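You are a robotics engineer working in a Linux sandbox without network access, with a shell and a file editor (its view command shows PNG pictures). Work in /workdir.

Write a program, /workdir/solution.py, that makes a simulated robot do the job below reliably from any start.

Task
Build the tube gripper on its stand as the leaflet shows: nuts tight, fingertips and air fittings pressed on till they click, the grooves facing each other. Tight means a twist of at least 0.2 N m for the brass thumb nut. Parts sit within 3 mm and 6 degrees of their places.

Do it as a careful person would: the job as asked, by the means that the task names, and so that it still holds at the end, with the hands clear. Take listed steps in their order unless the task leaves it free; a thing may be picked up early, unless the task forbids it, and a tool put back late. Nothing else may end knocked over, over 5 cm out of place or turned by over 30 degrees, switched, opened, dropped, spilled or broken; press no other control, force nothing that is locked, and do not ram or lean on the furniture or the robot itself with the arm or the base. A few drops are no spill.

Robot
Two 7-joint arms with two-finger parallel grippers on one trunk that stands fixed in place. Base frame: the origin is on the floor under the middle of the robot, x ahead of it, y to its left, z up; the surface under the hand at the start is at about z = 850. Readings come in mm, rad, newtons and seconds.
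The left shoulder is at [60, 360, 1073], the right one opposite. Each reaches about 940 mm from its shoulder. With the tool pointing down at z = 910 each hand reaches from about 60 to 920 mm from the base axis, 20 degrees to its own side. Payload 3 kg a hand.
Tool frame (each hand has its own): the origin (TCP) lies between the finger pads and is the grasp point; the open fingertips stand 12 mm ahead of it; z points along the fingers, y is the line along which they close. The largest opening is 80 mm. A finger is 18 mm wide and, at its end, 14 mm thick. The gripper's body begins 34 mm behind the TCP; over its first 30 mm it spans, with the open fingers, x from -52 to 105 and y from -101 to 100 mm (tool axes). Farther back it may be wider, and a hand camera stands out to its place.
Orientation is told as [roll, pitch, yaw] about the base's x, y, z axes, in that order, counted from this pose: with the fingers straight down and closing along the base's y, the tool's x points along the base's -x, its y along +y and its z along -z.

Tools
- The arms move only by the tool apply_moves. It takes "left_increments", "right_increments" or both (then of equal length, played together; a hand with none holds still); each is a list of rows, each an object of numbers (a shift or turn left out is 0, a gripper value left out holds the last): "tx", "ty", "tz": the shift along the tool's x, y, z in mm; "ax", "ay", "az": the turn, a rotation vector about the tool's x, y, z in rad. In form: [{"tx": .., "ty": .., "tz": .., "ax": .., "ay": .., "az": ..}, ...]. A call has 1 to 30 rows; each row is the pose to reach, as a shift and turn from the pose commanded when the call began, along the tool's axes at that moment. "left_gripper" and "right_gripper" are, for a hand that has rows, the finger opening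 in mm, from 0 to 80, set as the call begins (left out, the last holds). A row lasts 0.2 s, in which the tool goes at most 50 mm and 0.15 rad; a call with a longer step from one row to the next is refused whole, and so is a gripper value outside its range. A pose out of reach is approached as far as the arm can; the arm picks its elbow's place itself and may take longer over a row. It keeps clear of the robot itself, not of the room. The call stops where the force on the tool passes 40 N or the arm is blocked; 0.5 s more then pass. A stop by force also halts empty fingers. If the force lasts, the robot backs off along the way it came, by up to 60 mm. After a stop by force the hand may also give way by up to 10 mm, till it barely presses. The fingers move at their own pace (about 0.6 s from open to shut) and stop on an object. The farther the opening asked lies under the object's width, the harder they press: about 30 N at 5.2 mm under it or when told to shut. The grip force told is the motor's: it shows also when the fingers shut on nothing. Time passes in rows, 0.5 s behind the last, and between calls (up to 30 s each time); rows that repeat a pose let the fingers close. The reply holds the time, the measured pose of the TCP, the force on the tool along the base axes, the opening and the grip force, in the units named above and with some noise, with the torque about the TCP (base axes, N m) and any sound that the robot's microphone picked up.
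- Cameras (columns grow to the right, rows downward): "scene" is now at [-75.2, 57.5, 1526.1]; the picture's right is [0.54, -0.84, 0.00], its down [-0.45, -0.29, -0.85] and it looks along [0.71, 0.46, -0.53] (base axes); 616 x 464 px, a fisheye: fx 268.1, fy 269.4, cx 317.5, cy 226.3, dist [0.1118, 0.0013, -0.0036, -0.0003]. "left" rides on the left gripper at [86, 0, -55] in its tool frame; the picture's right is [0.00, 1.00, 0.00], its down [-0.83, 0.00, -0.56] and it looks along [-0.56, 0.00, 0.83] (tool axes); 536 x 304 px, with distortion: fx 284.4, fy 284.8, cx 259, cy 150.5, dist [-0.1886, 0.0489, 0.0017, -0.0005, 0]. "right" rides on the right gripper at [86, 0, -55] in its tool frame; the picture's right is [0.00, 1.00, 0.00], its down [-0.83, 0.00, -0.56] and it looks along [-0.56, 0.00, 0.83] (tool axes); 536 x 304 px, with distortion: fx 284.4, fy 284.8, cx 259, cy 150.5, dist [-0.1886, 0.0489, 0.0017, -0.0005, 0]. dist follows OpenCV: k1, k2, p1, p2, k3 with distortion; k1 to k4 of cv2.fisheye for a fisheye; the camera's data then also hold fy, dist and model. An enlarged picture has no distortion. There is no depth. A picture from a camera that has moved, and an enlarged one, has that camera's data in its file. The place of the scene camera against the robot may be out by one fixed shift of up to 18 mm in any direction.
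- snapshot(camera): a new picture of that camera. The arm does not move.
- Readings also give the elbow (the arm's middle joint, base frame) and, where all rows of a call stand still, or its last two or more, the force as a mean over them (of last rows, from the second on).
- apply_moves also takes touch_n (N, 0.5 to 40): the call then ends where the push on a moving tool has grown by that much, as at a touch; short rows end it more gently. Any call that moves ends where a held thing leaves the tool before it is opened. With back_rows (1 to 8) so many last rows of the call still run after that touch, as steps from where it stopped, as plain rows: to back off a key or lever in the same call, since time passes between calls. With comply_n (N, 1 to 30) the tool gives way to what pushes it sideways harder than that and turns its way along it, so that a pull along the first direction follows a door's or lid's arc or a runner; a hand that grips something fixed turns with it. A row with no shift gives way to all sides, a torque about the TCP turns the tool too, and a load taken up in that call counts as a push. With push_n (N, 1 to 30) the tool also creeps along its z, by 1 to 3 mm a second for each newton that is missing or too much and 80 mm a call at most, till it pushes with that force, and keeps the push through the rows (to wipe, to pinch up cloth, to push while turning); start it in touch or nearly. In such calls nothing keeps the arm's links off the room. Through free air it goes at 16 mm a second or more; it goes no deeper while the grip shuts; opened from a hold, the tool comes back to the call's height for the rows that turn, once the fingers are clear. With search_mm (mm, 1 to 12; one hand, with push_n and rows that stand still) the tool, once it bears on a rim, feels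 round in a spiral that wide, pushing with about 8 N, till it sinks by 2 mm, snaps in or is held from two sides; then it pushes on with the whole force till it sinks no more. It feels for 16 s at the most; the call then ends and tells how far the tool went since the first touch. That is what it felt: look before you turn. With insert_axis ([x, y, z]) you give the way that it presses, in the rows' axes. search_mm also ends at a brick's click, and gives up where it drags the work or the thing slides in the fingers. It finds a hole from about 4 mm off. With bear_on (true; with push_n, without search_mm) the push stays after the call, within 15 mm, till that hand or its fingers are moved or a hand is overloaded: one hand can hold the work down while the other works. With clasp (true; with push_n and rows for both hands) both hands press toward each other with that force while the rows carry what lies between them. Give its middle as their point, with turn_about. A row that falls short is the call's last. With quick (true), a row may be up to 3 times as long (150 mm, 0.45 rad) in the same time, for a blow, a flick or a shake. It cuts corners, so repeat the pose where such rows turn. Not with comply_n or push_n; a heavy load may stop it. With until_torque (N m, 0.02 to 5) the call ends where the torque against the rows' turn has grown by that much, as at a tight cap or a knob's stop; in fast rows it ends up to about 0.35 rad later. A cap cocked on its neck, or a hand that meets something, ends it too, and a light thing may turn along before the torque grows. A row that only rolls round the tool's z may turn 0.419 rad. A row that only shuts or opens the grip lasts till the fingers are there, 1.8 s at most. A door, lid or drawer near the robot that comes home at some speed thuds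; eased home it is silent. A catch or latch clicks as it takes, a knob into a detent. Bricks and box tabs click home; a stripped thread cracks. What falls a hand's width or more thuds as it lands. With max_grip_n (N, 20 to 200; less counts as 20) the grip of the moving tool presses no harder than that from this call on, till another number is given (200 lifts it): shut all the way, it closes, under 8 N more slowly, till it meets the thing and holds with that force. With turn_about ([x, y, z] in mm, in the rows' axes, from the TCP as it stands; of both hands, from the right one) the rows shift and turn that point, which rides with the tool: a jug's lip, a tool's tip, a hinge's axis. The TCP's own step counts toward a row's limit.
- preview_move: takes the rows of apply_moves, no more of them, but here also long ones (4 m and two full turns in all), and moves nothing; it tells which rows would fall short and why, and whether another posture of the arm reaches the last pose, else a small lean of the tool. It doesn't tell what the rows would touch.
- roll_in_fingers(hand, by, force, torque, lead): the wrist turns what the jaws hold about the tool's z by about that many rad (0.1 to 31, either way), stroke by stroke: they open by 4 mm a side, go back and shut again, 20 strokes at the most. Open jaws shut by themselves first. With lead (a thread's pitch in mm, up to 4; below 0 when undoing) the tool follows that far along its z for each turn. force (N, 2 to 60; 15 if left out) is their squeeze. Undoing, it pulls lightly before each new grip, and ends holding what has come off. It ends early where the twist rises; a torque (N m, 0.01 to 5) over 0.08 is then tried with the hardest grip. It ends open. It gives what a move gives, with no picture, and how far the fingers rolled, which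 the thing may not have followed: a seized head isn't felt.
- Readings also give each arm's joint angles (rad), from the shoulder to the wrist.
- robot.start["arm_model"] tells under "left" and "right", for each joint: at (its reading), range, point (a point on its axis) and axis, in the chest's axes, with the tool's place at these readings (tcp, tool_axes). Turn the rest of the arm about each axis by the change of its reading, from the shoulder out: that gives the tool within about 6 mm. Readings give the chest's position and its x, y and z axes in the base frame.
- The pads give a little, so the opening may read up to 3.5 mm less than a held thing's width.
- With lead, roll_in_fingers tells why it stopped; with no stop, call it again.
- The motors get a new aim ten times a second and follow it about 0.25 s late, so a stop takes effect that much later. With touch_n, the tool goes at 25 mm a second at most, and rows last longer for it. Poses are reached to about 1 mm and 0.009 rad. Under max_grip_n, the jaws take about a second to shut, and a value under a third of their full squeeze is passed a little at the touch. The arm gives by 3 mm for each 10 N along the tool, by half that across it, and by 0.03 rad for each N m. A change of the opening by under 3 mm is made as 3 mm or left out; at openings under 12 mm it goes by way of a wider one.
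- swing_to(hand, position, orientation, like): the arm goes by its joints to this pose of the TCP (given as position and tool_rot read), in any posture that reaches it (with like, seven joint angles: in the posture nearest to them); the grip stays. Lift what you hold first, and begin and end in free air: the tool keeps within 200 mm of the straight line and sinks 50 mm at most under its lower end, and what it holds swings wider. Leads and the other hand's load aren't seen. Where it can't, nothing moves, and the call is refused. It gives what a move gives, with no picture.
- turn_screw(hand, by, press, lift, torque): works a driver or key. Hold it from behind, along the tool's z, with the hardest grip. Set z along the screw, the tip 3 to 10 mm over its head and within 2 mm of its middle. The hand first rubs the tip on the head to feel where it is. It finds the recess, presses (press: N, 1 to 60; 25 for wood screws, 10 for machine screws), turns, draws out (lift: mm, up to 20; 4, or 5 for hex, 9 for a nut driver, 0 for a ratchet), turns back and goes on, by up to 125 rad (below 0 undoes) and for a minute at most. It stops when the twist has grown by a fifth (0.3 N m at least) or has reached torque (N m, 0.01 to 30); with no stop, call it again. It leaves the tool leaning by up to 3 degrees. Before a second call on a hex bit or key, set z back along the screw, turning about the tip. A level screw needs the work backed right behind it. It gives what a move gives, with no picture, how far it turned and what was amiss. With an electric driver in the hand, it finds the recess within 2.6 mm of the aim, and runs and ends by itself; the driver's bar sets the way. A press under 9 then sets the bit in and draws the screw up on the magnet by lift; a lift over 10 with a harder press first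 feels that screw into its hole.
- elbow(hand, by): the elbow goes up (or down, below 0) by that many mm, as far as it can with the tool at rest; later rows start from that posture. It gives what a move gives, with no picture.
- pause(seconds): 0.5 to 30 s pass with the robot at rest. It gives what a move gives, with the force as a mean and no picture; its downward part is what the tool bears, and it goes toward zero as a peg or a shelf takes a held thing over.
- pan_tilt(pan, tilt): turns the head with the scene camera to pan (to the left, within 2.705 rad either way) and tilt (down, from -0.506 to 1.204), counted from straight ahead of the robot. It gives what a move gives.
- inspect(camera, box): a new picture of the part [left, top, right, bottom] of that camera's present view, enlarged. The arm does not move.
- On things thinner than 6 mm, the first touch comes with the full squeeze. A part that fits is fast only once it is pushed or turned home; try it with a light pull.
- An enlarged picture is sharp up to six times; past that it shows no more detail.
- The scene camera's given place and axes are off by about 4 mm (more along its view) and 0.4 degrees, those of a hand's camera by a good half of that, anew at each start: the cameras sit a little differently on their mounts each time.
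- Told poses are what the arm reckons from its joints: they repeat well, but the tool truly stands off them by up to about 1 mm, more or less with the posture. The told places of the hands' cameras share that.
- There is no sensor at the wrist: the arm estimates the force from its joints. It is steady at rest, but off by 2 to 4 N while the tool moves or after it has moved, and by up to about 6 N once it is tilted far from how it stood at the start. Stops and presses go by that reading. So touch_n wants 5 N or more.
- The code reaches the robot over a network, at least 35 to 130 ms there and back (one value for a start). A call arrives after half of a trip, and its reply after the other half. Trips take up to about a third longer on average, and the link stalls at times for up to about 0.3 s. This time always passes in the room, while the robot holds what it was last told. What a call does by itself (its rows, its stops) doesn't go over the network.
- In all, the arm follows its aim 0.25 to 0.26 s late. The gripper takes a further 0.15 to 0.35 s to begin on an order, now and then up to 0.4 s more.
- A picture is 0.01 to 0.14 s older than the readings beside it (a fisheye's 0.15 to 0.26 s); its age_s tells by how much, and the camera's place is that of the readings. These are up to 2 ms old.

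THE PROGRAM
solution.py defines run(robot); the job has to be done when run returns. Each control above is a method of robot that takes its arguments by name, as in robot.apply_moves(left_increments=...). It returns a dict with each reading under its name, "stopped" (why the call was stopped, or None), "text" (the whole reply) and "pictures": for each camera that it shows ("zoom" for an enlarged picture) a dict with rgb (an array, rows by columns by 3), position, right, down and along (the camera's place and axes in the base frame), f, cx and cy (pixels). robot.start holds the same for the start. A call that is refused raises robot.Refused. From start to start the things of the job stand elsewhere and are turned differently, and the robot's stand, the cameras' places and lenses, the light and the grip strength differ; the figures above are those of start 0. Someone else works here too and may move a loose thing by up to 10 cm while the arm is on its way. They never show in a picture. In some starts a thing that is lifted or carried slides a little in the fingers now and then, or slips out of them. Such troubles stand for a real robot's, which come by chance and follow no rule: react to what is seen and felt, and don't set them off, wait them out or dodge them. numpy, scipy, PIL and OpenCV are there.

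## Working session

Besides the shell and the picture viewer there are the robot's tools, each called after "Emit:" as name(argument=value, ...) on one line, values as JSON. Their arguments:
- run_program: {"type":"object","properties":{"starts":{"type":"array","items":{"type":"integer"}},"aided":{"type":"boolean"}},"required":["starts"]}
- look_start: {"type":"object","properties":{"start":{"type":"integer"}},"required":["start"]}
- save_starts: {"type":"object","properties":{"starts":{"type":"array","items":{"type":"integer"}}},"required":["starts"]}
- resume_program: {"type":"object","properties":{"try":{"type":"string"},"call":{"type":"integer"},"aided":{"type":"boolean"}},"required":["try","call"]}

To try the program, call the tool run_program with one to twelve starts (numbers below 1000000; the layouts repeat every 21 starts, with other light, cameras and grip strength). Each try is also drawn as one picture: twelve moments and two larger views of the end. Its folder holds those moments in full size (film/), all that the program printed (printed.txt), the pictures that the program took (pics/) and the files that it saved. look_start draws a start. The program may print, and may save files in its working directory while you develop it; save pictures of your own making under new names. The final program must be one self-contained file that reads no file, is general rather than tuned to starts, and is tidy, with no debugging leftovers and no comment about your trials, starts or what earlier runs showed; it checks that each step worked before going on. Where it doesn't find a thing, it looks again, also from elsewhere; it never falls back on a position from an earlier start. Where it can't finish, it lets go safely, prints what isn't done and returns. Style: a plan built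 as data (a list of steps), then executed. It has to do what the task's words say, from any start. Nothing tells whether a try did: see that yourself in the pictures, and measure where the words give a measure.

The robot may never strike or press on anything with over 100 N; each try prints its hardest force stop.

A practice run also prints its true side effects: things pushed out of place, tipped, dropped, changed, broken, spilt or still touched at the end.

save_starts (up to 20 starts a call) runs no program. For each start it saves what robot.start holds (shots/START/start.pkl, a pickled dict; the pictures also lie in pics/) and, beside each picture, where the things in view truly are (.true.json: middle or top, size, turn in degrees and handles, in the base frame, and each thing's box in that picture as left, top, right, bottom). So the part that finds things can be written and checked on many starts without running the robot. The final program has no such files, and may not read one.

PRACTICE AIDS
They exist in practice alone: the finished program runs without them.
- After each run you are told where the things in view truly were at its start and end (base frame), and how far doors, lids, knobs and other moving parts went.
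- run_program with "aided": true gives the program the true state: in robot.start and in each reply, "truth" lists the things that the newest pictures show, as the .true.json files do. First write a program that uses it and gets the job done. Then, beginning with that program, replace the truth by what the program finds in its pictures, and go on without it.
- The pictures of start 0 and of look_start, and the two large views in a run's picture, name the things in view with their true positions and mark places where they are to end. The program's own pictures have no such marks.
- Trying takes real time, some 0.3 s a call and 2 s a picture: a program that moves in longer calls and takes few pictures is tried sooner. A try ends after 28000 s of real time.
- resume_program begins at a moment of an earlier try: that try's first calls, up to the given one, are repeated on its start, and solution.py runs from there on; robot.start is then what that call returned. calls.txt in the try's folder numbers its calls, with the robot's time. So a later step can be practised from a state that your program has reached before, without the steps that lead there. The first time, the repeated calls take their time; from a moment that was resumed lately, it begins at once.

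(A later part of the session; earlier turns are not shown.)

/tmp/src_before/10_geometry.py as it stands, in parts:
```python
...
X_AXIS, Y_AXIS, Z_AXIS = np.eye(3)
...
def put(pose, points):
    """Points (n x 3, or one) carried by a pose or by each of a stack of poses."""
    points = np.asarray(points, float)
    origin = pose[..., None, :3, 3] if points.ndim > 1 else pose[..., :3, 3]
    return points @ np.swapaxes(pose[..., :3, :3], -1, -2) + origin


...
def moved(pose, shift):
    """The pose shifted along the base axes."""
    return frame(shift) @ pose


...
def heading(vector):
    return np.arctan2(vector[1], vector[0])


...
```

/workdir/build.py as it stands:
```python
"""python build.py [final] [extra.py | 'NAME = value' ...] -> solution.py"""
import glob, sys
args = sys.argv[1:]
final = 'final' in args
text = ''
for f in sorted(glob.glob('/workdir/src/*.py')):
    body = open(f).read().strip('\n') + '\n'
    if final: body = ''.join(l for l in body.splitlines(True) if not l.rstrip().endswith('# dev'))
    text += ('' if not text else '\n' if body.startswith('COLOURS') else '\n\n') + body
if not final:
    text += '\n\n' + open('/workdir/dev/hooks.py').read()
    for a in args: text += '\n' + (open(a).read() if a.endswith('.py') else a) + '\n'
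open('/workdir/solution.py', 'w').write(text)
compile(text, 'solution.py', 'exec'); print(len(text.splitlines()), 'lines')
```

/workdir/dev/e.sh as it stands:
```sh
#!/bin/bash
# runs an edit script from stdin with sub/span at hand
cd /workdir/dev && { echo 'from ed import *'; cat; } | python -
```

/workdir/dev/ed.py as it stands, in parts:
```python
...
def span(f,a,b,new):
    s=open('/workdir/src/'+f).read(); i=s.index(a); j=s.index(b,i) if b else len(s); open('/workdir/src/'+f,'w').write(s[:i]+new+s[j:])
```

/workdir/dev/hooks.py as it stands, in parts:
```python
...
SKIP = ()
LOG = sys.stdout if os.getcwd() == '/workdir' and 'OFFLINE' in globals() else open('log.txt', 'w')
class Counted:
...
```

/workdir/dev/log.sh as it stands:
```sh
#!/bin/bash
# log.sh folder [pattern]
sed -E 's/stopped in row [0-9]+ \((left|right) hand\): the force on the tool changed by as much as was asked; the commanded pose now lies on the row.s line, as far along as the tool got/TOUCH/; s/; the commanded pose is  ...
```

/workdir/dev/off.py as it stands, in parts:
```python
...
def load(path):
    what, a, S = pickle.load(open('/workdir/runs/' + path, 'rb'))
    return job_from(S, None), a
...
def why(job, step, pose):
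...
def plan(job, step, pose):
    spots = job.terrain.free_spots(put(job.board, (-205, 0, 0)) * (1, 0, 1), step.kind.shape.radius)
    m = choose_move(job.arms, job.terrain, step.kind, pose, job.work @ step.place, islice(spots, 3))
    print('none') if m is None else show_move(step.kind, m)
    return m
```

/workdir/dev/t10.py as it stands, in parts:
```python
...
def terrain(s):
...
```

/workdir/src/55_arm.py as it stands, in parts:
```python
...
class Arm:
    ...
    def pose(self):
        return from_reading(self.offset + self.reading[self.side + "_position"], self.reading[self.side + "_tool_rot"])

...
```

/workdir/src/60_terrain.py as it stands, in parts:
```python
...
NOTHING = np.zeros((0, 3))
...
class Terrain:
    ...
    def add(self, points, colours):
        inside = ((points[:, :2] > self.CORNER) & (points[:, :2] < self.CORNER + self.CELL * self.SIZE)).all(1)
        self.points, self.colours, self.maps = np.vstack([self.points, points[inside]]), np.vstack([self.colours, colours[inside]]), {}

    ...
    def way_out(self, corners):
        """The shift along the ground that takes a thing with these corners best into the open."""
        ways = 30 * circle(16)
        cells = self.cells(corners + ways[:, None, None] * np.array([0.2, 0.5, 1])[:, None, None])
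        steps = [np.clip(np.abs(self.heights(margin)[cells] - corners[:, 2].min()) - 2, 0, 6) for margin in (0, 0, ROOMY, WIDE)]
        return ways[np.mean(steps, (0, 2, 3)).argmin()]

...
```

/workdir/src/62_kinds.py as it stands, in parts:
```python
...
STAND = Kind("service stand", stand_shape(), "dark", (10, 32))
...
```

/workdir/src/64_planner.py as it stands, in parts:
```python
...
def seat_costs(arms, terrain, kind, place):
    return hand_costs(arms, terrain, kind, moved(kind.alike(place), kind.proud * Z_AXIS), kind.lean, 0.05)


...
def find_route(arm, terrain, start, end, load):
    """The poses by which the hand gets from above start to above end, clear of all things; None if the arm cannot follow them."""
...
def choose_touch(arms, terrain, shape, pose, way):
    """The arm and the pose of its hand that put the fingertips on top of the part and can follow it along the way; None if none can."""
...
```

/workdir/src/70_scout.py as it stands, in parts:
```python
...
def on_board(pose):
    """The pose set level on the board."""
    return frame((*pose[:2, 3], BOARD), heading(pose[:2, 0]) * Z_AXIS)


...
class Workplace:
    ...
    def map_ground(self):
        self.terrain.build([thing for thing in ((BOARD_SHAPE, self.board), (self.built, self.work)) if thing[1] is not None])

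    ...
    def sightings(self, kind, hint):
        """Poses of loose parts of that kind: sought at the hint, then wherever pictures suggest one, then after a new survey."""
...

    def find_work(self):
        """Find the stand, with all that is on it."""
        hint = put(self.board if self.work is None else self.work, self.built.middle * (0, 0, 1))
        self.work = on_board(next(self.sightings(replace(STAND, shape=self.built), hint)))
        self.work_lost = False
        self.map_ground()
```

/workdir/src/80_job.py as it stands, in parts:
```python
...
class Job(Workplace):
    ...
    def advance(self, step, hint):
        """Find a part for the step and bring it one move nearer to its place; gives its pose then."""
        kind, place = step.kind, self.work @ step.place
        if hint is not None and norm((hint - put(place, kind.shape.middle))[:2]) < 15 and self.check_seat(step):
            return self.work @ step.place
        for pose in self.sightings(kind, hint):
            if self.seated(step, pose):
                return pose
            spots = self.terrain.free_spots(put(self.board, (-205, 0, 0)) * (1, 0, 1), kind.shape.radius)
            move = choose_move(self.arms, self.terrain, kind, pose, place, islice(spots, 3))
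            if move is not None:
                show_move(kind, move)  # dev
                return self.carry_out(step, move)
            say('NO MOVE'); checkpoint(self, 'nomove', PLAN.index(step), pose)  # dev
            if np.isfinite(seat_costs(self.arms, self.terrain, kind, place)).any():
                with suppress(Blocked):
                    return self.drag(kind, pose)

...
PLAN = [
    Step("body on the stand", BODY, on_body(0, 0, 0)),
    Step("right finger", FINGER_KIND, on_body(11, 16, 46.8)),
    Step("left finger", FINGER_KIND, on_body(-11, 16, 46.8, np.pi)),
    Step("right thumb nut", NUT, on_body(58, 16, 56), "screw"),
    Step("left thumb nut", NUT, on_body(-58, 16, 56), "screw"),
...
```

```bash
cd /workdir; dev/e.sh <<'EOF'
span('70_scout.py', "    def find_work(self):", None, '''    def find_work(self):
        """Find the stand, with all that is on it; till then, what was known of it counts as seen points."""
        hint = put(self.board if self.work is None else self.work, self.built.middle * (0, 0, 1))
        if self.work is not None:
            points = put(self.work, self.built.edges[:, :3])
            self.terrain.add(points, np.full_like(points, 255))
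        self.work = None
        self.map_ground()
        self.work, self.work_lost = on_board(next(self.sightings(replace(STAND, shape=self.built), hint))), False
        self.map_ground()
''')
EOF
python build.py; cat > dev/t12.py <<'EOF'
from off import *
import glob, time
for f in ['2/state/0891_nomove','3/state/1619_nomove','5/state/0686_nomove','4/state/0910_nomove','1/state/1562_nomove','8/state/0095_nomove']:
    job, (i, pose) = load('021_start%s.pkl' % f)
    step = PLAN[i]; print('##', f, step.name, put(pose, step.kind.shape.middle), pose[:3, 2])
    t=time.time(); m = plan(job, step, pose); print('t', time.time()-t)
    if m is None or 1:
        why(job, step, pose)
        way = job.terrain.way_out(put(pose, step.kind.shape.corners)); c = choose_touch(job.arms, job.terrain, step.kind.shape, pose, way)
        print('way', way, None if c is None else (c[0].side, np.degrees(np.arccos(-c[1][2,2])), np.degrees(heading(-c[1][:3,0]))))
EOF
cd dev; python t12.py
```

```text
1794 lines
## 2/state/0891_nomove right air fitting [ 576.64 -173.29  857.22] [ 0.96 -0.29 -0.02]
t 1.9801223278045654
take left 216 min 1.6 {-105: (-20, 0), 75: (20, 35)}
take right 192 min 1.6 {75: (0, 35)}
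seat left 257 min 0.3 {-165: (5, 70), -150: (25, 70), 0: (-40, -25), 15: (-35, -25), 30: (-35, -30), 165: (10, 25), 180: (5, 70)}
seat right 370 min 0.2 {-165: (5, 70), -150: (25, 35), -15: (-45, -30), 0: (-45, -25), 15: (-45, -25), 30: (-35, -30), 150: (55, 70), 165: (10, 70), 180: (5, 70)}
way [ -0. -30.   0.] ('right', np.float64(0.0), np.float64(-15.000000000000046))
## 3/state/1619_nomove left air fitting [ 716.51 -187.3   857.18] [ 0.55  0.83 -0.02]
t 1.5402905941009521
take left 0 min inf {}
take right 8 min 0.2 {60: (15, 40)}
seat left 241 min 0.3 {-165: (10, 70), -150: (50, 70), -15: (-25, -25), 0: (-40, -25), 15: (-35, -30), 165: (5, 25), 180: (5, 70)}
seat right 387 min 0.2 {-165: (10, 60), -30: (-45, -30), -15: (-45, -25), 0: (-50, -25), 15: (-50, -30), 150: (25, 70), 165: (5, 70), 180: (5, 70)}
way [ -0. -30.   0.] ('right', np.float64(28.64788975654117), np.float64(59.999999999999986))
## 5/state/0686_nomove right air fitting [581.67 175.7  865.2 ] [ 0.67 -0.74 -0.02]
t 1.4569313526153564
take left 8 min 0.0 {-45: (-10, 10)}
take right 8 min 0.4 {-45: (-10, 10)}
seat left 245 min 0.3 {-165: (5, 70), -150: (25, 70), -15: (-35, -30), 0: (-35, -25), 15: (-35, -25), 30: (-30, -30), 165: (10, 70), 180: (5, 70)}
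seat right 294 min 0.3 {-165: (5, 70), -150: (25, 25), -15: (-35, -30), 0: (-40, -25), 15: (-40, -25), 150: (35, 70), 165: (10, 70), 180: (5, 70)}
way [ 0. 30.  0.] ('left', np.float64(11.459155902616434), np.float64(-45.00000000000002))
## 4/state/0910_nomove right air fitting [389.99   1.62 857.21] [-0.72  0.7  -0.02]
t 1.5591351985931396
take left 1160 min 0.0 {-135: (-25, 50), -45: (-15, 45), 45: (-5, 50), 135: (-25, 15)}
take right 1078 min 0.1 {-135: (-25, 15), -45: (-5, 45), 45: (-15, 50), 135: (-25, 50)}
seat left 314 min 0.3 {-165: (5, 70), -150: (25, 70), -15: (-35, -30), 0: (-35, -25), 15: (-35, -25), 30: (-30, -30), 165: (10, 70), 180: (5, 70)}
seat right 315 min 0.2 {-165: (5, 70), -150: (25, 25), -15: (-35, -30), 0: (-40, -25), 15: (-40, -25), 150: (35, 70), 165: (10, 70), 180: (5, 70)}
way [30.  0.  0.] ('left', np.float64(0.0), np.float64(-45.00000000000002))
## 1/state/1562_nomove left air fitting [ 447.77 -120.54  857.31] [-0.01 -1.   -0.03]
t 1.607273817062378
take left 925 min 0.3 {-90: (-30, -10), 0: (-30, 35), 90: (30, 50), 180: (-5, 50)}
take right 899 min 0.2 {0: (-25, 35), 90: (10, 50), 180: (-5, 50)}
seat left 317 min 0.3 {-165: (5, 65), -150: (50, 60), -30: (-25, -25), -15: (-25, -20), 0: (-35, -20), 15: (-35, -25), 150: (15, 20), 165: (5, 25), 180: (-5, 70)}
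seat right 429 min 0.2 {-165: (5, 65), -30: (-35, -25), -15: (-45, -20), 0: (-45, -20), 15: (-35, -25), 150: (15, 65), 165: (5, 70), 180: (-5, 70)}
way [30.  0.  0.] ('right', np.float64(0.0), np.float64(89.99999999999999))
## 8/state/0095_nomove body on the stand [698.52 485.12 891.89] [-0.01  0.01  1.  ]
none
t 1.0048987865447998
take left 0 min inf {}
take right 0 min inf {}
seat left 14 min 0.1 {-90: (0, 0), 90: (0, 0)}
seat right 0 min inf {}
way [ -0. -30.   0.] ('left', np.float64(0.0), np.float64(15.000000000000002))
```

```bash
cd /workdir; dev/e.sh <<'EOF'
sub('80_job.py', "            if np.isfinite(seat_costs(", "            if kind.shape.radius < 25 and np.isfinite(seat_costs(")
EOF
sed -i "s/LOG = sys.stdout if os.getcwd() == '\/workdir' and 'OFFLINE' in globals()/LOG = sys.stdout if 'OFFLINE' in globals()/" dev/hooks.py; python build.py; cat > dev/t12.py <<'EOF'
from off import *
import glob, time
for f in ['2/state/0891_nomove','3/state/1619_nomove','5/state/0686_nomove','4/state/0910_nomove','1/state/1562_nomove']:
    job, (i, pose) = load('021_start%s.pkl' % f)
    step = PLAN[i]; print('##', f, step.name, put(pose, step.kind.shape.middle), pose[:3, 2])
    for k in range(4):
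        m = plan(job, step, pose)
        if m is None or m.final: break
        pose = m.target
    for j in (5, 6, 7, 8):
        st = PLAN[j]; c = choose_touch(job.arms, job.terrain, st.kind.shape, moved(job.work @ st.place, st.kind.proud * Z_AXIS), -st.kind.proud * Z_AXIS)
        print('  press', st.name, None if c is None else (c[0].side, round(np.degrees(np.arccos(-c[1][2,2]))*np.sign(c[1][2,0]+1e-6)), round(np.degrees(heading(-c[1][:3,0])))))
job, _ = load('021_start1/state/0721_stuck.pkl')
print([a.pose[:3,3] for a in job.arms])
for arm in job.arms:
    r = find_route(arm, job.terrain, arm.pose, arm.home, NOTHING)
    print(None if r is None else r[:, :3, 3].round().tolist())
EOF
cd dev; python t12.py; cd ..; W=200 dev/log.sh 021_start1 | grep -B12 -A3 "FAILED right fingertip" | head -40
```

```text
1794 lines
## 2/state/0891_nomove right air fitting [ 576.64 -173.29  857.22] [ 0.96 -0.29 -0.02]
   0     0s move right rest width 28 tcp in part [-9. -7. 14.] pick [ 1. 73.] put [ 0. 45.] to [452. -60. 858.] up [-1. -0.  0.] cpu 2 mem 131
   0     0s move right final width 14 tcp in part [ 8.5  0.  21.1] pick [-20. 135.] put [  70. -168.] to [647. 126. 884.] up [ 0. -0.  1.] cpu 3 mem 131
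  press right fingertip ('right', -11, 45)
  press left fingertip ('left', 0, -15)
  press right air fitting ('right', 11, 180)
  press left air fitting ('right', 11, 165)
## 3/state/1619_nomove left air fitting [ 716.51 -187.3   857.18] [ 0.55  0.83 -0.02]
   0     0s move right rest width 14 tcp in part [-10.9   0.    8.5] pick [21. 56.] put [ 20. 135.] to [471. -20. 858.] up [-1. -0.  0.] cpu 5 mem 142
   0     0s move right final width 14 tcp in part [-8.8  0.  24.8] pick [ 50. 135.] put [-40.  -0.] to [656. 157. 884.] up [0. 0. 1.] cpu 5 mem 142
  press right fingertip None
  press left fingertip None
  press right air fitting ('right', 11, 180)
  press left air fitting ('right', 11, 180)
## 5/state/0686_nomove right air fitting [581.67 175.7  865.2 ] [ 0.67 -0.74 -0.02]
   0     0s move left rest width 14 tcp in part [-9.  0.  5.] pick [  1. -48.] put [  0. -45.] to [374.  10. 858.] up [-1. -0.  0.] cpu 7 mem 143
   0     0s move right final width 14 tcp in part [ 8.5  0.  23.6] pick [-20. 135.] put [  70. -166.] to [589.  43. 884.] up [-0. -0.  1.] cpu 8 mem 143
  press right fingertip None
  press left fingertip None
  press right air fitting ('left', 20, 180)
  press left air fitting ('left', 20, 180)
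## 4/state/0910_nomove right air fitting [389.99   1.62 857.21] [-0.72  0.7  -0.02]
   0     0s move left rest width 14 tcp in part [ 9.  0. 18.] pick [ -1. -44.] put [  0. -45.] to [399. -10. 858.] up [1. 0. 0.] cpu 10 mem 143
   0     0s move right final width 14 tcp in part [-8.8  0.  24.8] pick [ 50. 135.] put [-40.  15.] to [575.  35. 884.] up [0. 0. 1.] cpu 10 mem 143
  press right fingertip None
  press left fingertip None
  press right air fitting ('left', 11, 180)
  press left air fitting ('left', 11, 180)
## 1/state/1562_nomove left air fitting [ 447.77 -120.54  857.31] [-0.01 -1.   -0.03]
   0     0s move right rest width 14 tcp in part [ 9.7  0.  16.1] pick [33. 89.] put [35. -0.] to [443. -50. 858.] up [1. 0. 0.] cpu 12 mem 143
   0     0s move right final width 14 tcp in part [-8.8  0.  24.8] pick [ 50. 180.] put [-40.  -1.] to [635. 128. 884.] up [0. 0. 1.] cpu 13 mem 143
  press right fingertip ('right', 0, 45)
  press left fingertip ('right', -11, 45)
  press right air fitting ('right', 0, 180)
  press left air fitting ('right', 0, 165)
[array([ 419.56,  469.46, 1200.13]), array([772.71,   0.62, 906.66])]
[[420.0, 469.0, 1200.0], [420.0, 470.0, 1200.0]]
[[773.0, 1.0, 923.0], [762.0, -14.0, 953.0], [751.0, -28.0, 953.0], [741.0, -42.0, 953.0], [730.0, -56.0, 953.0], [719.0, -71.0, 960.0], [709.0, -85.0, 969.0], [698.0, -99.0, 978.0], [687.0, -113.0, 987.0], [677.0, -128.0, 996.0], [666.0, -142.0, 1004.0], [655.0, -156.0, 1013.0], [644.0, -171.0, 1022.0], [634.0, -185.0, 1031.0], [623.0, -199.0, 1040.0], [612.0, -213.0, 1049.0], [602.0, -228.0, 1058.0], [591.0, -242.0, 1067.0], [580.0, -256.0, 1076.0], [570.0, -270.0, 1084.0], [559.0, -285.0, 1093.0], [548.0, -299.0, 1102.0], [538.0, -313.0, 1111.0], [527.0, -327.0, 1120.0], [516.0, -342.0, 1129.0], [506.0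, -356.0, 1138.0], [495.0, -370.0, 1147.0], [484.0, -384.0, 1156.0], [473.0, -399.0, 1164.0], [463.0, -413.0, 1173.0], [452.0, -427.0, 1182.0], [441.0, -441.0, 1191.0], [431.0, -456.0, 1200.0], [420.0, -470.0, 1200.0]]
 693 1047s in hand fingertip 0.92 score 63 at [771.8 -1.1 885.6] up [0.02 0.01 1. ] low 874.2 d [-0.6 -0.4 1.16] [0.7 0.9 -0.5] deg
 706 1063s examine right fingertip 0.84 score 71 at [771.6 0.3 870.4] up [0.01 0.01 1. ] low 859.3
 706 1063s move right final width 19.2 tcp in part [0. 0. 21.] pick [1. 16.] put [0. 179.] to [676. 96. 964.] up [-0. 0. 1.] cpu 91 mem 195
 709 1069s pregrasp fingertip 0.89 score 59 at [772.9 0.7 869.1] up [0.01 0.01 1. ] low 858.0 d [1.3 0.45 0.01] [-0. 0.1 0.8] deg
 714 1076s descent None [-0.12 0.07 0.13] gap 18.6 19.2
 715 1077s HOP None [-2.2 -0.7 -21.53] [-0. -0. 0.] [0.45 1.18 0.06 0.41 -0.04 1.55 0.18] [0.46 1.06 0.03 0.58 -0.02 1.5 0.18]
 715 1077s by way of home
 715 1077s by way of home
 715 1077s PUT BACK
 718 1080s in hand fingertip 0.93 score 63 at [771.3 -0.1 885.5] up [0.01 0.01 1. ] low 874.4 d [-0.37 -0.22 1.4 ] [-0.2 0.1 -0.3] deg
 721 1085s by way of home
 721 1085s by way of home
 721 1085s FAILED right fingertip found no clear way for the arm
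 721 1085s by way of home
 721 1085s by way of home
 721 1085s ===== left fingertip
--
1903 3237s likely jaw sensor [(0.72, [539.0, 70.0]), (0.04, [847.0, -2.0]), (0.02, [881.0, 275.0]), (0.02, [859.0, 53.0])]
1916 3261s examine left jaw sensor 0.79 score 38 col 0.89 at [537.9 70.1 880.5] up [0.01 -0.02 1. ] low 859.0
1916 3261s move left final width 13.7 tcp in part [-4. 0. 37.] pick [1. -35.] put [0. -1.] to [636. 163. 878.] up [-0. -0. 1.] cpu 324 mem 279
1919 3269s pregrasp jaw sensor 0.81 score 46 col 0.86 at [538.3 69.9 879.6] up [-0.01 0. 1. ] low 858.0 d [0.43 -0.23 -0. ] [0.1 -0.3 -0.5] deg
1923 3274s descent None [-0.06 0.36 0.22] gap 12.7 13.7
1927 3280s work 0.74 score 266 at [662.9 109.1 917. ] up [0. 0. 1.] low 858.7 d [-1.79 0.98 -0.03] [-0. -0. 0.4] deg
1929 3282s in hand jaw sensor 0.87 score 52 col 0.93 at [634.8 163.9 926.1] up [-0.06 -0.01 1. ] low 904.4 d [0.21 0.2 0.2 ] [-0.8 3.4 0.1] deg
1929 3282s room 2.14
1933 3287s lower TOUCH [-0.03 0.22 14.95] [-1.4, 2.2, -0.4]
1934 3294s search [2.47 1.92 1.55] | stopped in row 3 (left hand): it sank and bears again, or is held from two sides
1937 3298s work 0.69 score 260 at [663.4 110. 917. ] up [0. 0. 1.] low 858.7 d [0.53 0.88 -0.02] [0. 0. -0.1] deg
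1937 3298s seat jaw sensor 0.85 score 34 at [634.8 164.6 901. ] up [0. -0. 1.] low 879.5 d [-0.06 0.13 2.05] [-0.1 0.1 0. ] deg
FAILED right fingertip found no clear way for the arm
FAILED left fingertip found no clear way for the arm
FAILED right air fitting could not fit the air fitting
FAILED left air fitting could not fit the air fitting
```

```bash
cd /workdir; python build.py 'SKIP=(1,2,3,4,5,6)'
```

```text
1796 lines
```

Emit:
run_program(starts=[2,4,5,6])

```text
start 2: the program ran to its end; ended at 561 s after 354 calls; force stops 0; side effects: none; picture: runs/022_start2/film.png
truly, at the start (base frame, mm): service stand middle [676.0, 143.0, 873.0], turned -93.0 degrees; gripper body middle [747.0, 385.0, 891.0], turned 73.0 degrees; gripper finger middle [607.0, 344.0, 885.0], turned 59.0 degrees; jaw sensor middle [547.0, 27.0, 879.0], turned -43.0 degrees; gripper finger middle [593.0, 281.0, 885.0], turned -31.0 degrees; jaw sensor middle [621.0, -252.0, 871.0], turned 56.0 degrees; grooved fingertip middle [684.0, -13.0, 869.0], turned 35.0 degrees; brass thumb nut middle [769.0, -47.0, 866.0], turned 77.0 degrees; air fitting middle [558.0, 109.0, 865.0], turned 161.0 degrees; grooved fingertip middle [641.0, -105.0, 869.0], turned 54.0 degrees; brass thumb nut middle [787.0, 146.0, 866.0], turned 4.0 degrees; air fitting middle [577.0, -174.0, 857.0], turned -107.0 degrees; blank tube middle [571.0, 576.0, 905.0], turned -90.0 degrees; gripper kit board middle [668.0, 143.0, 860.0], turned -93.0 degrees; sample tube middle [571.0, 628.0, 905.0], turned -90.0 degrees; glass test tube middle [597.0, 627.0, 905.0], turned -90.0 degrees
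truly, at the end (base frame, mm): service stand middle [677.0, 143.0, 873.0], turned -93.0 degrees; gripper body middle [672.0, 144.0, 908.0], turned -93.0 degrees; gripper finger middle [607.0, 344.0, 885.0], turned 59.0 degrees; jaw sensor middle [644.0, 91.0, 900.0], turned -51.0 degrees; gripper finger middle [594.0, 282.0, 885.0], turned -31.0 degrees; jaw sensor middle [649.0, 199.0, 900.0], turned 85.0 degrees; grooved fingertip middle [684.0, -13.0, 869.0], turned 35.0 degrees; brass thumb nut middle [769.0, -47.0, 866.0], turned 77.0 degrees; air fitting middle [647.0, 163.0, 898.0], turned -164.0 degrees; grooved fingertip middle [642.0, -105.0, 869.0], turned 54.0 degrees; brass thumb nut middle [787.0, 147.0, 866.0], turned 4.0 degrees; air fitting middle [645.0, 127.0, 898.0], turned -133.0 degrees; blank tube middle [571.0, 576.0, 905.0], turned -90.0 degrees; sample tube middle [571.0, 628.0, 905.0], turned -90.0 degrees; glass test tube middle [597.0, 627.0, 905.0], turned -90.0 degrees; cream tube rack middle [585.0, 640.0, 881.0], turned -90.0 degrees
The gripper is built.

start 4: the program ran to its end; ended at 816 s after 608 calls; force stops 0; side effects: none; picture: runs/022_start4/film.png
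truly, at the start (base frame, mm): service stand middle [604.0, 52.0, 873.0], turned -91.0 degrees; gripper body middle [648.0, 242.0, 891.0], turned 69.0 degrees; gripper finger middle [528.0, 440.0, 877.0], turned 4.0 degrees; jaw sensor middle [517.0, 87.0, 879.0], turned -5.0 degrees; gripper finger middle [476.0, -67.0, 885.0], turned -78.0 degrees; jaw sensor middle [488.0, -163.0, 879.0], turned -118.0 degrees; grooved fingertip middle [638.0, -228.0, 869.0], turned 60.0 degrees; brass thumb nut middle [686.0, -215.0, 866.0], turned 178.0 degrees; air fitting middle [499.0, 43.0, 865.0], turned 72.0 degrees; grooved fingertip middle [642.0, -109.0, 869.0], turned 82.0 degrees; brass thumb nut middle [769.0, -215.0, 858.0], turned -44.0 degrees; air fitting middle [523.0, -329.0, 857.0], turned 92.0 degrees; gripper kit board middle [596.0, 52.0, 860.0], turned -91.0 degrees; gripper leaflet middle [887.0, 111.0, 983.0], turned -87.0 degrees; blank tube middle [521.0, 526.0, 905.0], turned -90.0 degrees; lab beaker middle [680.0, 540.0, 897.0], turned -70.0 degrees
truly, at the end (base frame, mm): service stand middle [604.0, 52.0, 873.0], turned -91.0 degrees; gripper body middle [600.0, 52.0, 908.0], turned -91.0 degrees; gripper finger middle [528.0, 440.0, 877.0], turned 4.0 degrees; jaw sensor middle [575.0, 107.0, 900.0], turned -43.0 degrees; gripper finger middle [476.0, -67.0, 885.0], turned -78.0 degrees; jaw sensor middle [573.0, -2.0, 900.0], turned -109.0 degrees; grooved fingertip middle [638.0, -228.0, 869.0], turned 60.0 degrees; brass thumb nut middle [686.0, -215.0, 866.0], turned 178.0 degrees; air fitting middle [574.0, 35.0, 898.0], turned -50.0 degrees; grooved fingertip middle [642.0, -109.0, 869.0], turned 82.0 degrees; brass thumb nut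 middle [769.0, -215.0, 858.0], turned -44.0 degrees; air fitting middle [574.0, 71.0, 898.0], turned 79.0 degrees; blank tube middle [521.0, 526.0, 905.0], turned -90.0 degrees; sample tube middle [521.0, 578.0, 905.0], turned -90.0 degrees; cream tube rack middle [535.0, 590.0, 881.0], turned -90.0 degrees; lab beaker middle [680.0, 540.0, 897.0], turned -70.0 degrees
The gripper is built.

start 5: the program ran to its end; ended at 695 s after 506 calls; force stops 0; side effects: none; picture: runs/022_start5/film.png
truly, at the start (base frame, mm): service stand middle [618.0, 60.0, 873.0], turned -90.0 degrees; gripper body middle [654.0, 308.0, 891.0], turned -61.0 degrees; gripper finger middle [513.0, 264.0, 885.0], turned 91.0 degrees; jaw sensor middle [500.0, -132.0, 879.0], turned -114.0 degrees; gripper finger middle [521.0, 162.0, 885.0], turned 117.0 degrees; jaw sensor middle [720.0, -232.0, 879.0], turned 144.0 degrees; grooved fingertip middle [727.0, 95.0, 869.0], turned -79.0 degrees; brass thumb nut middle [731.0, -13.0, 866.0], turned -135.0 degrees; air fitting middle [474.0, 32.0, 859.0], turned -162.0 degrees; grooved fingertip middle [668.0, -229.0, 869.0], turned -166.0 degrees; brass thumb nut middle [668.0, -133.0, 866.0], turned -153.0 degrees; air fitting middle [588.0, 180.0, 865.0], turned 36.0 degrees; gripper kit board middle [610.0, 60.0, 860.0], turned -90.0 degrees; gripper leaflet middle [892.0, 125.0, 983.0], turned -95.0 degrees
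truly, at the end (base frame, mm): service stand middle [618.0, 60.0, 873.0], turned -90.0 degrees; gripper body middle [614.0, 60.0, 908.0], turned -90.0 degrees; gripper finger middle [513.0, 264.0, 885.0], turned 91.0 degrees; jaw sensor middle [589.0, 6.0, 900.0], turned -115.0 degrees; gripper finger middle [521.0, 162.0, 885.0], turned 117.0 degrees; jaw sensor middle [589.0, 114.0, 900.0], turned 154.0 degrees; grooved fingertip middle [727.0, 95.0, 869.0], turned -79.0 degrees; brass thumb nut middle [731.0, -13.0, 866.0], turned -135.0 degrees; air fitting middle [473.0, 32.0, 859.0], turned -149.0 degrees; grooved fingertip middle [668.0, -228.0, 869.0], turned -166.0 degrees; brass thumb nut middle [668.0, -133.0, 866.0], turned -153.0 degrees; air fitting middle [588.0, 42.0, 898.0], turned 143.0 degrees; blank tube middle [521.0, 526.0, 905.0], turned -90.0 degrees; cream tube rack middle [535.0, 590.0, 881.0], turned -90.0 degrees; lab beaker middle [680.0, 540.0, 897.0], turned -70.0 degrees
FAILED left air fitting found no air fitting that a hand could take
The gripper is built.

start 6: the program ran to its end; ended at 832 s after 572 calls; force stops 0; side effects: none; picture: runs/022_start6/film.png
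truly, at the start (base frame, mm): service stand middle [668.0, -40.0, 873.0], turned -90.0 degrees; gripper body middle [729.0, 152.0, 891.0], turned -70.0 degrees; gripper finger middle [513.0, 227.0, 877.0], turned 77.0 degrees; jaw sensor middle [553.0, -1.0, 879.0], turned 167.0 degrees; gripper finger middle [600.0, 332.0, 877.0], turned 33.0 degrees; jaw sensor middle [593.0, -348.0, 879.0], turned 40.0 degrees; grooved fingertip middle [816.0, -73.0, 861.0], turned 108.0 degrees; brass thumb nut middle [831.0, -290.0, 858.0], turned 116.0 degrees; air fitting middle [510.0, 139.0, 857.0], turned 6.0 degrees; grooved fingertip middle [771.0, 13.0, 869.0], turned 99.0 degrees; brass thumb nut middle [679.0, -281.0, 866.0], turned 83.0 degrees; air fitting middle [565.0, -154.0, 865.0], turned 92.0 degrees; blank tube middle [571.0, 426.0, 905.0], turned -90.0 degrees; gripper kit board middle [660.0, -40.0, 860.0], turned -90.0 degrees; sample tube middle [571.0, 478.0, 905.0], turned -90.0 degrees; glass test tube middle [597.0, 477.0, 905.0], turned -90.0 degrees
truly, at the end (base frame, mm): service stand middle [668.0, -40.0, 873.0], turned -90.0 degrees; gripper body middle [664.0, -40.0, 908.0], turned -90.0 degrees; gripper finger middle [513.0, 227.0, 877.0], turned 77.0 degrees; jaw sensor middle [638.0, 14.0, 900.0], turned 121.0 degrees; gripper finger middle [600.0, 332.0, 877.0], turned 33.0 degrees; jaw sensor middle [638.0, -94.0, 900.0], turned 74.0 degrees; grooved fingertip middle [816.0, -73.0, 861.0], turned 108.0 degrees; brass thumb nut middle [831.0, -290.0, 858.0], turned 116.0 degrees; air fitting middle [638.0, -22.0, 898.0], turned 175.0 degrees; grooved fingertip middle [772.0, 13.0, 869.0], turned 100.0 degrees; brass thumb nut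 middle [679.0, -281.0, 866.0], turned 83.0 degrees; air fitting middle [638.0, -58.0, 898.0], turned -116.0 degrees; sample tube middle [571.0, 478.0, 905.0], turned -90.0 degrees; blank tube middle [571.0, 426.0, 905.0], turned -90.0 degrees; glass test tube middle [597.0, 477.0, 905.0], turned -90.0 degrees; cream tube rack middle [585.0, 490.0, 881.0], turned -90.0 degrees
The gripper is built.
```

```bash
cd /workdir; for s in 2 5; do echo "#### $s"; W=170 dev/log.sh 022_start$s | awk '/===== right air fitting/,0' | grep -vE "pregrasp|room|work 0.[6-9]" | head -75; done
```

```text
#### 2
 121 156s ===== right air fitting
 121 156s likely air fitting [(0.41, [577.0, -172.0]), (0.0, [556.0, 124.0])]
 134 179s examine right air fitting 0.84 score 50 col 0.73 at [576.6 -173.3 857.5] up [1. 0. -0.02] low 850.3
 134 179s move right rest width 28 tcp in part [-9. -7. 14.] pick [1. 73.] put [0. 45.] to [422. 60. 858.] up [-1. -0. 0.] cpu 26 mem 162
 142 193s descent None [0.51 -0.6 -0.3 ] gap 26.8 28
 146 200s in hand air fitting 0.80 score 38 col 0.66 at [432.3 50.6 872.3] up [-0.99 -0.15 0.03] low 865.3 d [0.02 0.41 -0.15] [-7.1 5. 0.8] deg
 163 229s examine left air fitting 0.86 score 52 col 0.58 at [432.8 50.7 858.1] up [-1. 0. -0.03] low 850.9
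 163 229s move right final width 14 tcp in part [8.5 0. 21.1] pick [-22. 134.] put [70. 163.] to [644. 123. 883.] up [-0. 0. 1.] cpu 29 mem 176
 168 242s swung left [-0.21 -0.58 -0.07 2.3 -0.04 1.42 -0.26]
 177 257s descent None [0.42 0.54 0.02] gap 12.8 14
 183 265s in hand air fitting 0.84 score 44 col 0.16 at [644.8 126.7 918. ] up [0.01 0.01 1. ] low 903.9 d [-0.55 0.04 -0.16] [-0.6 0.1 0. ] deg UNSURE
 186 270s lower TOUCH [0.26 0.23 2. ] [1.5, -0.7, -1.5]
 189 273s seat air fitting 0.76 score 39 col 0.10 at [645.5 127.5 898.8] up [-0. -0. 1.] low 884.8 d [-0.07 0.01 0.64] [0.2 0.2 0. ] deg UNSURE
 197 287s touch right TOUCH [0.35 0.84 -1.04] slant 0.0 heading 15.0 0.1
 198 288s push [0. 0.1 0. ] [-0.6, -1.2, 2.8] None
 199 290s push [0.1 0.1 0. ] [-1.2, -1.7, 4.5] None
 200 291s push [0.2 0.1 0. ] [-1.6, -2.1, 6.0] None
 201 292s push [0.2 0.1 -0.1] [-2.7, -3.0, 9.2] None
 202 293s push [0.3 0.2 -0.1] [-3.2, -3.3, 10.7] None
 203 295s push [0.3 0.2 -0.1] [-4.0, -4.1, 13.8] None
 204 296s push [0.1 0. -0.2] [-3.2, -2.9, 14.9] None
 205 297s push [0.2 0.1 -0.2] [-3.0, -4.0, 17.7] None
 206 298s push [0.5 0.3 -0.2] [-5.5, -6.7, 20.0] None
 207 300s push [0.3 0.1 -0.3] [-4.7, -5.7, 22.0] None
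 208 301s SOUND heard: snap 'snap'
 208 301s push [-0.1 0.1 -1.4] [-6.5, -7.9, 23.5] snap
 209 302s ===== left air fitting
 209 302s likely air fitting [(0.62, [557.0, 112.0])]
 214 315s swung right [-0.19 -0.58 -0.08 2.29 -0.04 1.43 -0.26]
 225 330s examine left air fitting 0.81 score 48 col 0.78 at [557.7 112. 866.1] up [-1. 0. -0.02] low 858.9
 225 330s move right final width 14 tcp in part [-8.4 0. 23.1] pick [56. 162.] put [-35. -3.] to [647. 163. 884.] up [0. -0. 1.] cpu 33 mem 176
 230 342s swung left [-0.2 -0.58 -0.07 2.3 -0.04 1.42 -0.26]
 239 358s descent None [-0.72 -0.54 -0.02] gap 12.8 14
 246 368s in hand air fitting 0.83 score 46 col 0.52 at [648.5 163.1 918.5] up [-0.08 -0.01 1. ] low 904.3 d [0.09 -0.49 -0.19] [-0.2 4.5 0. ] deg
 250 374s lower TOUCH [0.08 0.26 9.55] [0.1, 0.0, -1.3]
 251 386s search [-6.12 0.66 2.25] | stopped in row 3 (right hand): it sank and bears again, or is held from two sides
 254 389s seat air fitting 0.80 score 36 col 0.42 at [647.3 163.4 900. ] up [0. 0.02 1. ] low 886.0 d [0. 0. 1.42] [-0.1 -0.9 0. ] deg
 260 398s touch right TOUCH [0.05 0.61 -1.46] slant 11.46 heading -0.0 1.0
 261 399s push [0.1 0.1 0. ] [-0.6, -1.5, 3.8] None
 262 400s push [0.2 0.2 -0.1] [-0.8, -1.8, 5.3] None
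 263 402s push [0.3 0.3 -0.1] [-1.3, -2.4, 6.7] None
 264 403s push [0.5 0.4 -0.2] [-1.8, -3.1, 9.8] None
 265 404s push [0.4 0.2 -0.2] [-0.7, -1.4, 12.0] None
 266 405s push [0.7 0.2 -0.5] [-1.7, -3.5, 14.0] None
 267 406s push [0.3 0.1 -0.4] [-0.8, -2.5, 15.0] None
 268 408s push [0.9 0.2 -0.6] [-1.2, -4.3, 17.9] None
 269 409s push [0.8 0.1 -0.7] [-0.9, -3.0, 18.9] None
 270 410s SOUND heard: snap 'snap'
 270 410s push [0.5 0.1 -1.5] [-4.5, -5.8, 21.8] snap
 271 412s ===== right jaw sensor
 271 412s likely jaw sensor [(0.82, [547.0, 28.0]), (0.79, [624.0, -252.0]), (0.3, [594.0, 461.0]), (0.28, [789.0, 130.0])]
 277 426s swung right [-0.2 -0.58 -0.07 2.3 -0.04 1.42 -0.25]
 288 441s examine left jaw sensor 0.87 score 48 col 0.96 at [546.3 28.2 880.4] up [0. -0.01 1. ] low 858.8
 288 441s move right final width 13.7 tcp in part [-4. 0. 37.] pick [0. 35.] put [0. 27.] to [644. 91. 880.] up [-0. -0. 1.] cpu 38 mem 179
 293 454s swung left [-0.21 -0.58 -0.07 2.3 -0.04 1.42 -0.26]
 302 469s descent None [-0.45 -0.02 0.25] gap 12.5 13.7
 308 476s in hand jaw sensor 0.81 score 47 col 0.78 at [643.9 92.1 925.4] up [-0.09 0.01 1. ] low 903.6 d [0.16 0.15 -0.87] [-1.7 4.6 -0. ] deg
 312 480s lower TOUCH [0.23 0.37 14.69] [-1.9, -1.3, 0.4]
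 313 486s search [-0.07 -1.93 -0.01] | stopped in row 3 (right hand): it sank and bears again, or is held from two sides
 316 489s seat jaw sensor 0.90 score 38 at [644.3 90.6 901.4] up [-0.01 -0.01 1. ] low 879.8 d [0.09 -0.28 0.55] [0.4 0.5 -0. ] deg
 316 489s ===== left jaw sensor
 316 489s likely jaw sensor [(0.79, [624.0, -252.0]), (0.3, [594.0, 461.0]), (0.28, [789.0, 130.0]), (0.11, [847.0, 12.0])]
 325 502s examine right jaw sensor 0.85 score 44 col 0.86 at [620.8 -250.8 872.3] up [0.02 0. 1. ] low 850.7
 325 502s move left final width 13.7 tcp in part [-6.2 0. 39.7] pick [-14. -60.] put [-15. -32.] to [649. 199. 879.] up [-0. 0. 1.] cpu 41 mem 179
 336 527s descent None [0.04 0.4 -0.63] gap 12.1 13.7
 343 537s in hand jaw sensor 0.82 score 47 col 0.72 at [648.2 197.6 925.1] up [0.01 -0.01 1. ] low 903.6 d [0.21 -0.46 -0.8 ] [-0.9 -0.3 -0. ] deg
 347 542s lower TOUCH [0.3 -0.06 14.81] [-0.9, -0.5, 0.3]
 348 550s search [-1.9 2.84 -0.39] | stopped in row 3 (left hand): it sank and bears again, or is held from two sides
 351 553s seat jaw sensor 0.94 score 43 col 0.93 at [648.4 199.6 901.1] up [0. 0. 1.] low 879.6 d [-0.01 0. 0.04] [-0.2 -0.2 -0. ] deg
The gripper is built.
#### 5
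 120 158s ===== right air fitting
 120 158s likely air fitting [(0.59, [587.0, 181.0]), (0.01, [498.0, 28.0])]
 129 169s examine left air fitting 0.80 score 48 col 0.84 at [587.1 180.9 865.7] up [0.99 0.14 -0.02] low 858.6
 129 169s NO MOVE
 135 185s touch left TOUCH [0.51 0.35 -2.56] slant 0.0 heading -45.0 1.0
 136 188s dragged [0. 30. 0.] None
 147 201s examine left air fitting 0.15 score -26 col 0.07 at [582.1 198.2 874.6] up [0.2 0.12 0.97] low 860.4 UNSURE
 155 212s likely air fitting [(0.55, [594.0, 188.0]), (0.01, [497.0, 21.0])]
 165 225s examine left air fitting 0.81 score 47 col 0.77 at [594.8 189.9 865.5] up [0.99 -0.16 -0.02] low 858.4
 165 225s move left rest width 28 tcp in part [-9.6 -6.2 14. ] pick [50. 49.] put [5. 45.] to [384. 10. 858.] up [-1. -0. 0.] cpu 35 mem 178
 171 236s descent None [0.01 0.52 -0.07] gap 26.9 28
 175 243s in hand air fitting 0.81 score 39 col 0.59 at [393.6 0.7 873.1] up [-0.99 0.15 0. ] low 866.2 d [0.29 0.55 -0.01] [6.1 -6.1 0. ] deg
 188 260s examine left air fitting 0.83 score 49 col 0.59 at [393.3 0. 857.9] up [-1. 0. -0.02] low 850.7
 188 260s move right final width 14 tcp in part [8.5 0. 21.1] pick [-21. 135.] put [70. -165.] to [587. 40. 883.] up [0. 0. 1.] cpu 38 mem 180
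 193 273s swung left [-0.2 -0.58 -0.07 2.3 -0.04 1.42 -0.26]
 202 288s descent None [0.55 0.09 -0.17] gap 12.2 14
 202 288s by way of home
 206 297s by way of home
 206 297s PUT BACK
 210 305s in hand air fitting 0.84 score 37 col 0.55 at [394.2 0.8 873.4] up [1. 0. -0.01] low 866.2 d [0.27 0.7 0.43] [-0.6 -0.6 0. ] deg
 227 334s examine left air fitting 0.83 score 50 col 0.66 at [391.4 0.1 857.9] up [0.99 0.15 -0.02] low 850.8
 227 334s move left final width 14 tcp in part [8.5 0. 21.1] pick [-21. 134.] put [70. -165.] to [587. 40. 883.] up [0. 0. 1.] cpu 41 mem 181
 235 345s descent None [-0.13 -0.34 0.37] gap 12.2 14
 241 353s in hand air fitting 0.71 score 27 col 0.16 at [589.4 43.1 918.5] up [-0.01 -0.01 1. ] low 904.5 d [0.75 -0.06 -0.34] [0.1 -0.4 -0. ] deg UNSURE
 245 358s lower TOUCH [-0.17 -1.05 1.9 ] [-2.4, -1.0, 3.2]
 248 361s seat air fitting 0.80 score 42 col 0.03 at [588.6 43.2 898.8] up [0.01 -0. 1. ] low 884.8 d [0.16 -0.25 0.57] [-0.5 0.1 0. ] deg UNSURE
 256 375s touch left TOUCH [0.3 -0.52 -1.4 ] slant 0.0 heading -15.0 0.1
 257 376s push [0. 0. -0.1] [-2.1, -0.6, 4.0] None
 258 378s push [0. 0. -0.1] [-2.7, -0.3, 6.0] None
 259 379s push [0.1 -0.1 -0.2] [-3.4, 0.1, 8.0] None
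 260 380s push [0.2 -0.1 -0.2] [-4.5, 0.9, 11.8] None
 261 381s push [0.2 -0.1 -0.2] [-5.1, 1.5, 13.8] None
 262 382s push [0.3 -0.2 -0.3] [-6.2, 2.2, 17.4] None
 263 384s push [0.3 0. -0.3] [-6.6, 1.0, 18.9] None
 264 385s SOUND heard: snap 'snap'
 264 385s push [0. 0.2 -1.3] [-8.0, 3.0, 21.9] snap
 265 386s ===== left air fitting
 265 386s likely air fitting [(0.15, [465.0, 34.0])]
 332 454s survey [608.5 60.07 858.99] 0.06 113931
 332 454s likely air fitting [(0.55, [581.0, 49.0]), (0.01, [494.0, 29.0])]
 335 463s swung right [-0.19 -0.58 -0.08 2.3 -0.04 1.42 -0.26]
 346 478s examine left air fitting 0.69 score 23 col 0.87 at [587.5 43.3 900.2] up [0.03 0.02 1. ] low 886.1
 346 478s likely air fitting [(0.92, [589.0, 42.0]), (0.01, [495.0, 25.0])]
 355 491s examine left air fitting 0.46 score 6 col 0.40 at [587.6 44. 908.2] up [0.37 -0.02 0.93] low 894.1 UNSURE
 355 491s likely air fitting [(0.01, [477.0, 37.0])]
 422 560s survey [608.4 60.01 858.99] 0.06 111939
 422 560s likely air fitting [(0.49, [585.0, 44.0])]
 435 582s examine left air fitting 0.57 score 16 col 0.52 at [590. 43.6 901.7] up [0.3 0.01 0.95] low 887.4
 435 582s likely air fitting []
 435 582s FAILED left air fitting found no air fitting that a hand could take
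 438 591s ===== right jaw sensor
 438 591s likely jaw sensor [(0.78, [500.0, -132.0]), (0.72, [720.0, -232.0]), (0.38, [672.0, -154.0]), (0.29, [594.0, 403.0])]
 448 605s examine right jaw sensor 0.86 score 45 col 0.89 at [500.4 -131.5 880.4] up [-0.01 -0. 1. ] low 858.8
 448 605s move right final width 13.7 tcp in part [-4. 0. 37.] pick [-1. 30.] put [-0. 31.] to [589. 7. 879.] up [0. 0. 1.] cpu 75 mem 215
 456 620s descent None [0.65 -0. -0.22] gap 12.2 13.7
 462 626s in hand jaw sensor 0.86 score 48 col 0.84 at [588.9 5.6 925.2] up [-0.11 0.02 0.99] low 903.4 d [0.29 -0.07 -1.4 ] [-2.4 5.5 -0. ] deg
 466 631s lower TOUCH [0.17 -0.23 13. ] [-0.7, 0.6, -1.8]
 467 633s search [0.07 0.07 -0.1 ] | stopped in row 3 (right hand): it sank and bears again, or is held from two sides
 470 636s seat jaw sensor 0.92 score 39 at [589.2 6.3 901.4] up [-0.01 0. 1. ] low 879.9 d [0.04 -0.2 0.72] [0.3 -0.2 0. ] deg
 470 636s ===== left jaw sensor
 470 636s likely jaw sensor [(0.72, [720.0, -232.0]), (0.38, [672.0, -154.0]), (0.29, [594.0, 403.0]), (0.25, [735.0, -22.0])]
 480 650s examine right jaw sensor 0.81 score 41 col 0.89 at [720.4 -232. 880.5] up [-0.01 -0. 1. ] low 858.9
 480 650s move right final width 13.7 tcp in part [-0. 0. 34.] pick [-1. 5.] put [-0. 15.] to [588. 115. 879.] up [0. -0. 1.] cpu 79 mem 215
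 488 664s descent None [-0.19 0.02 -0.49] gap 12.6 13.7
 495 674s in hand jaw sensor 0.81 score 47 col 0.78 at [587.8 113.5 924.8] up [-0.04 0.01 1. ] low 903.1 d [-0.18 0.55 -0.41] [0.3 2.6 -0.1] deg
 499 678s lower TOUCH [-0.03 -0.33 15.45] [-0.7, 1.3, -2.4]
 500 682s search [-0.53 1.17 0.65] | stopped in row 3 (right hand): it sank and bears again, or is held from two sides
 503 685s seat jaw sensor 0.95 score 41 at [588.9 114.3 901.5] up [0. -0. 1.] low 880.0 d [-0. 0. 0.89] [-0. 0. 0.] deg
FAILED left air fitting found no air fitting that a hand could take
The gripper is built.
```

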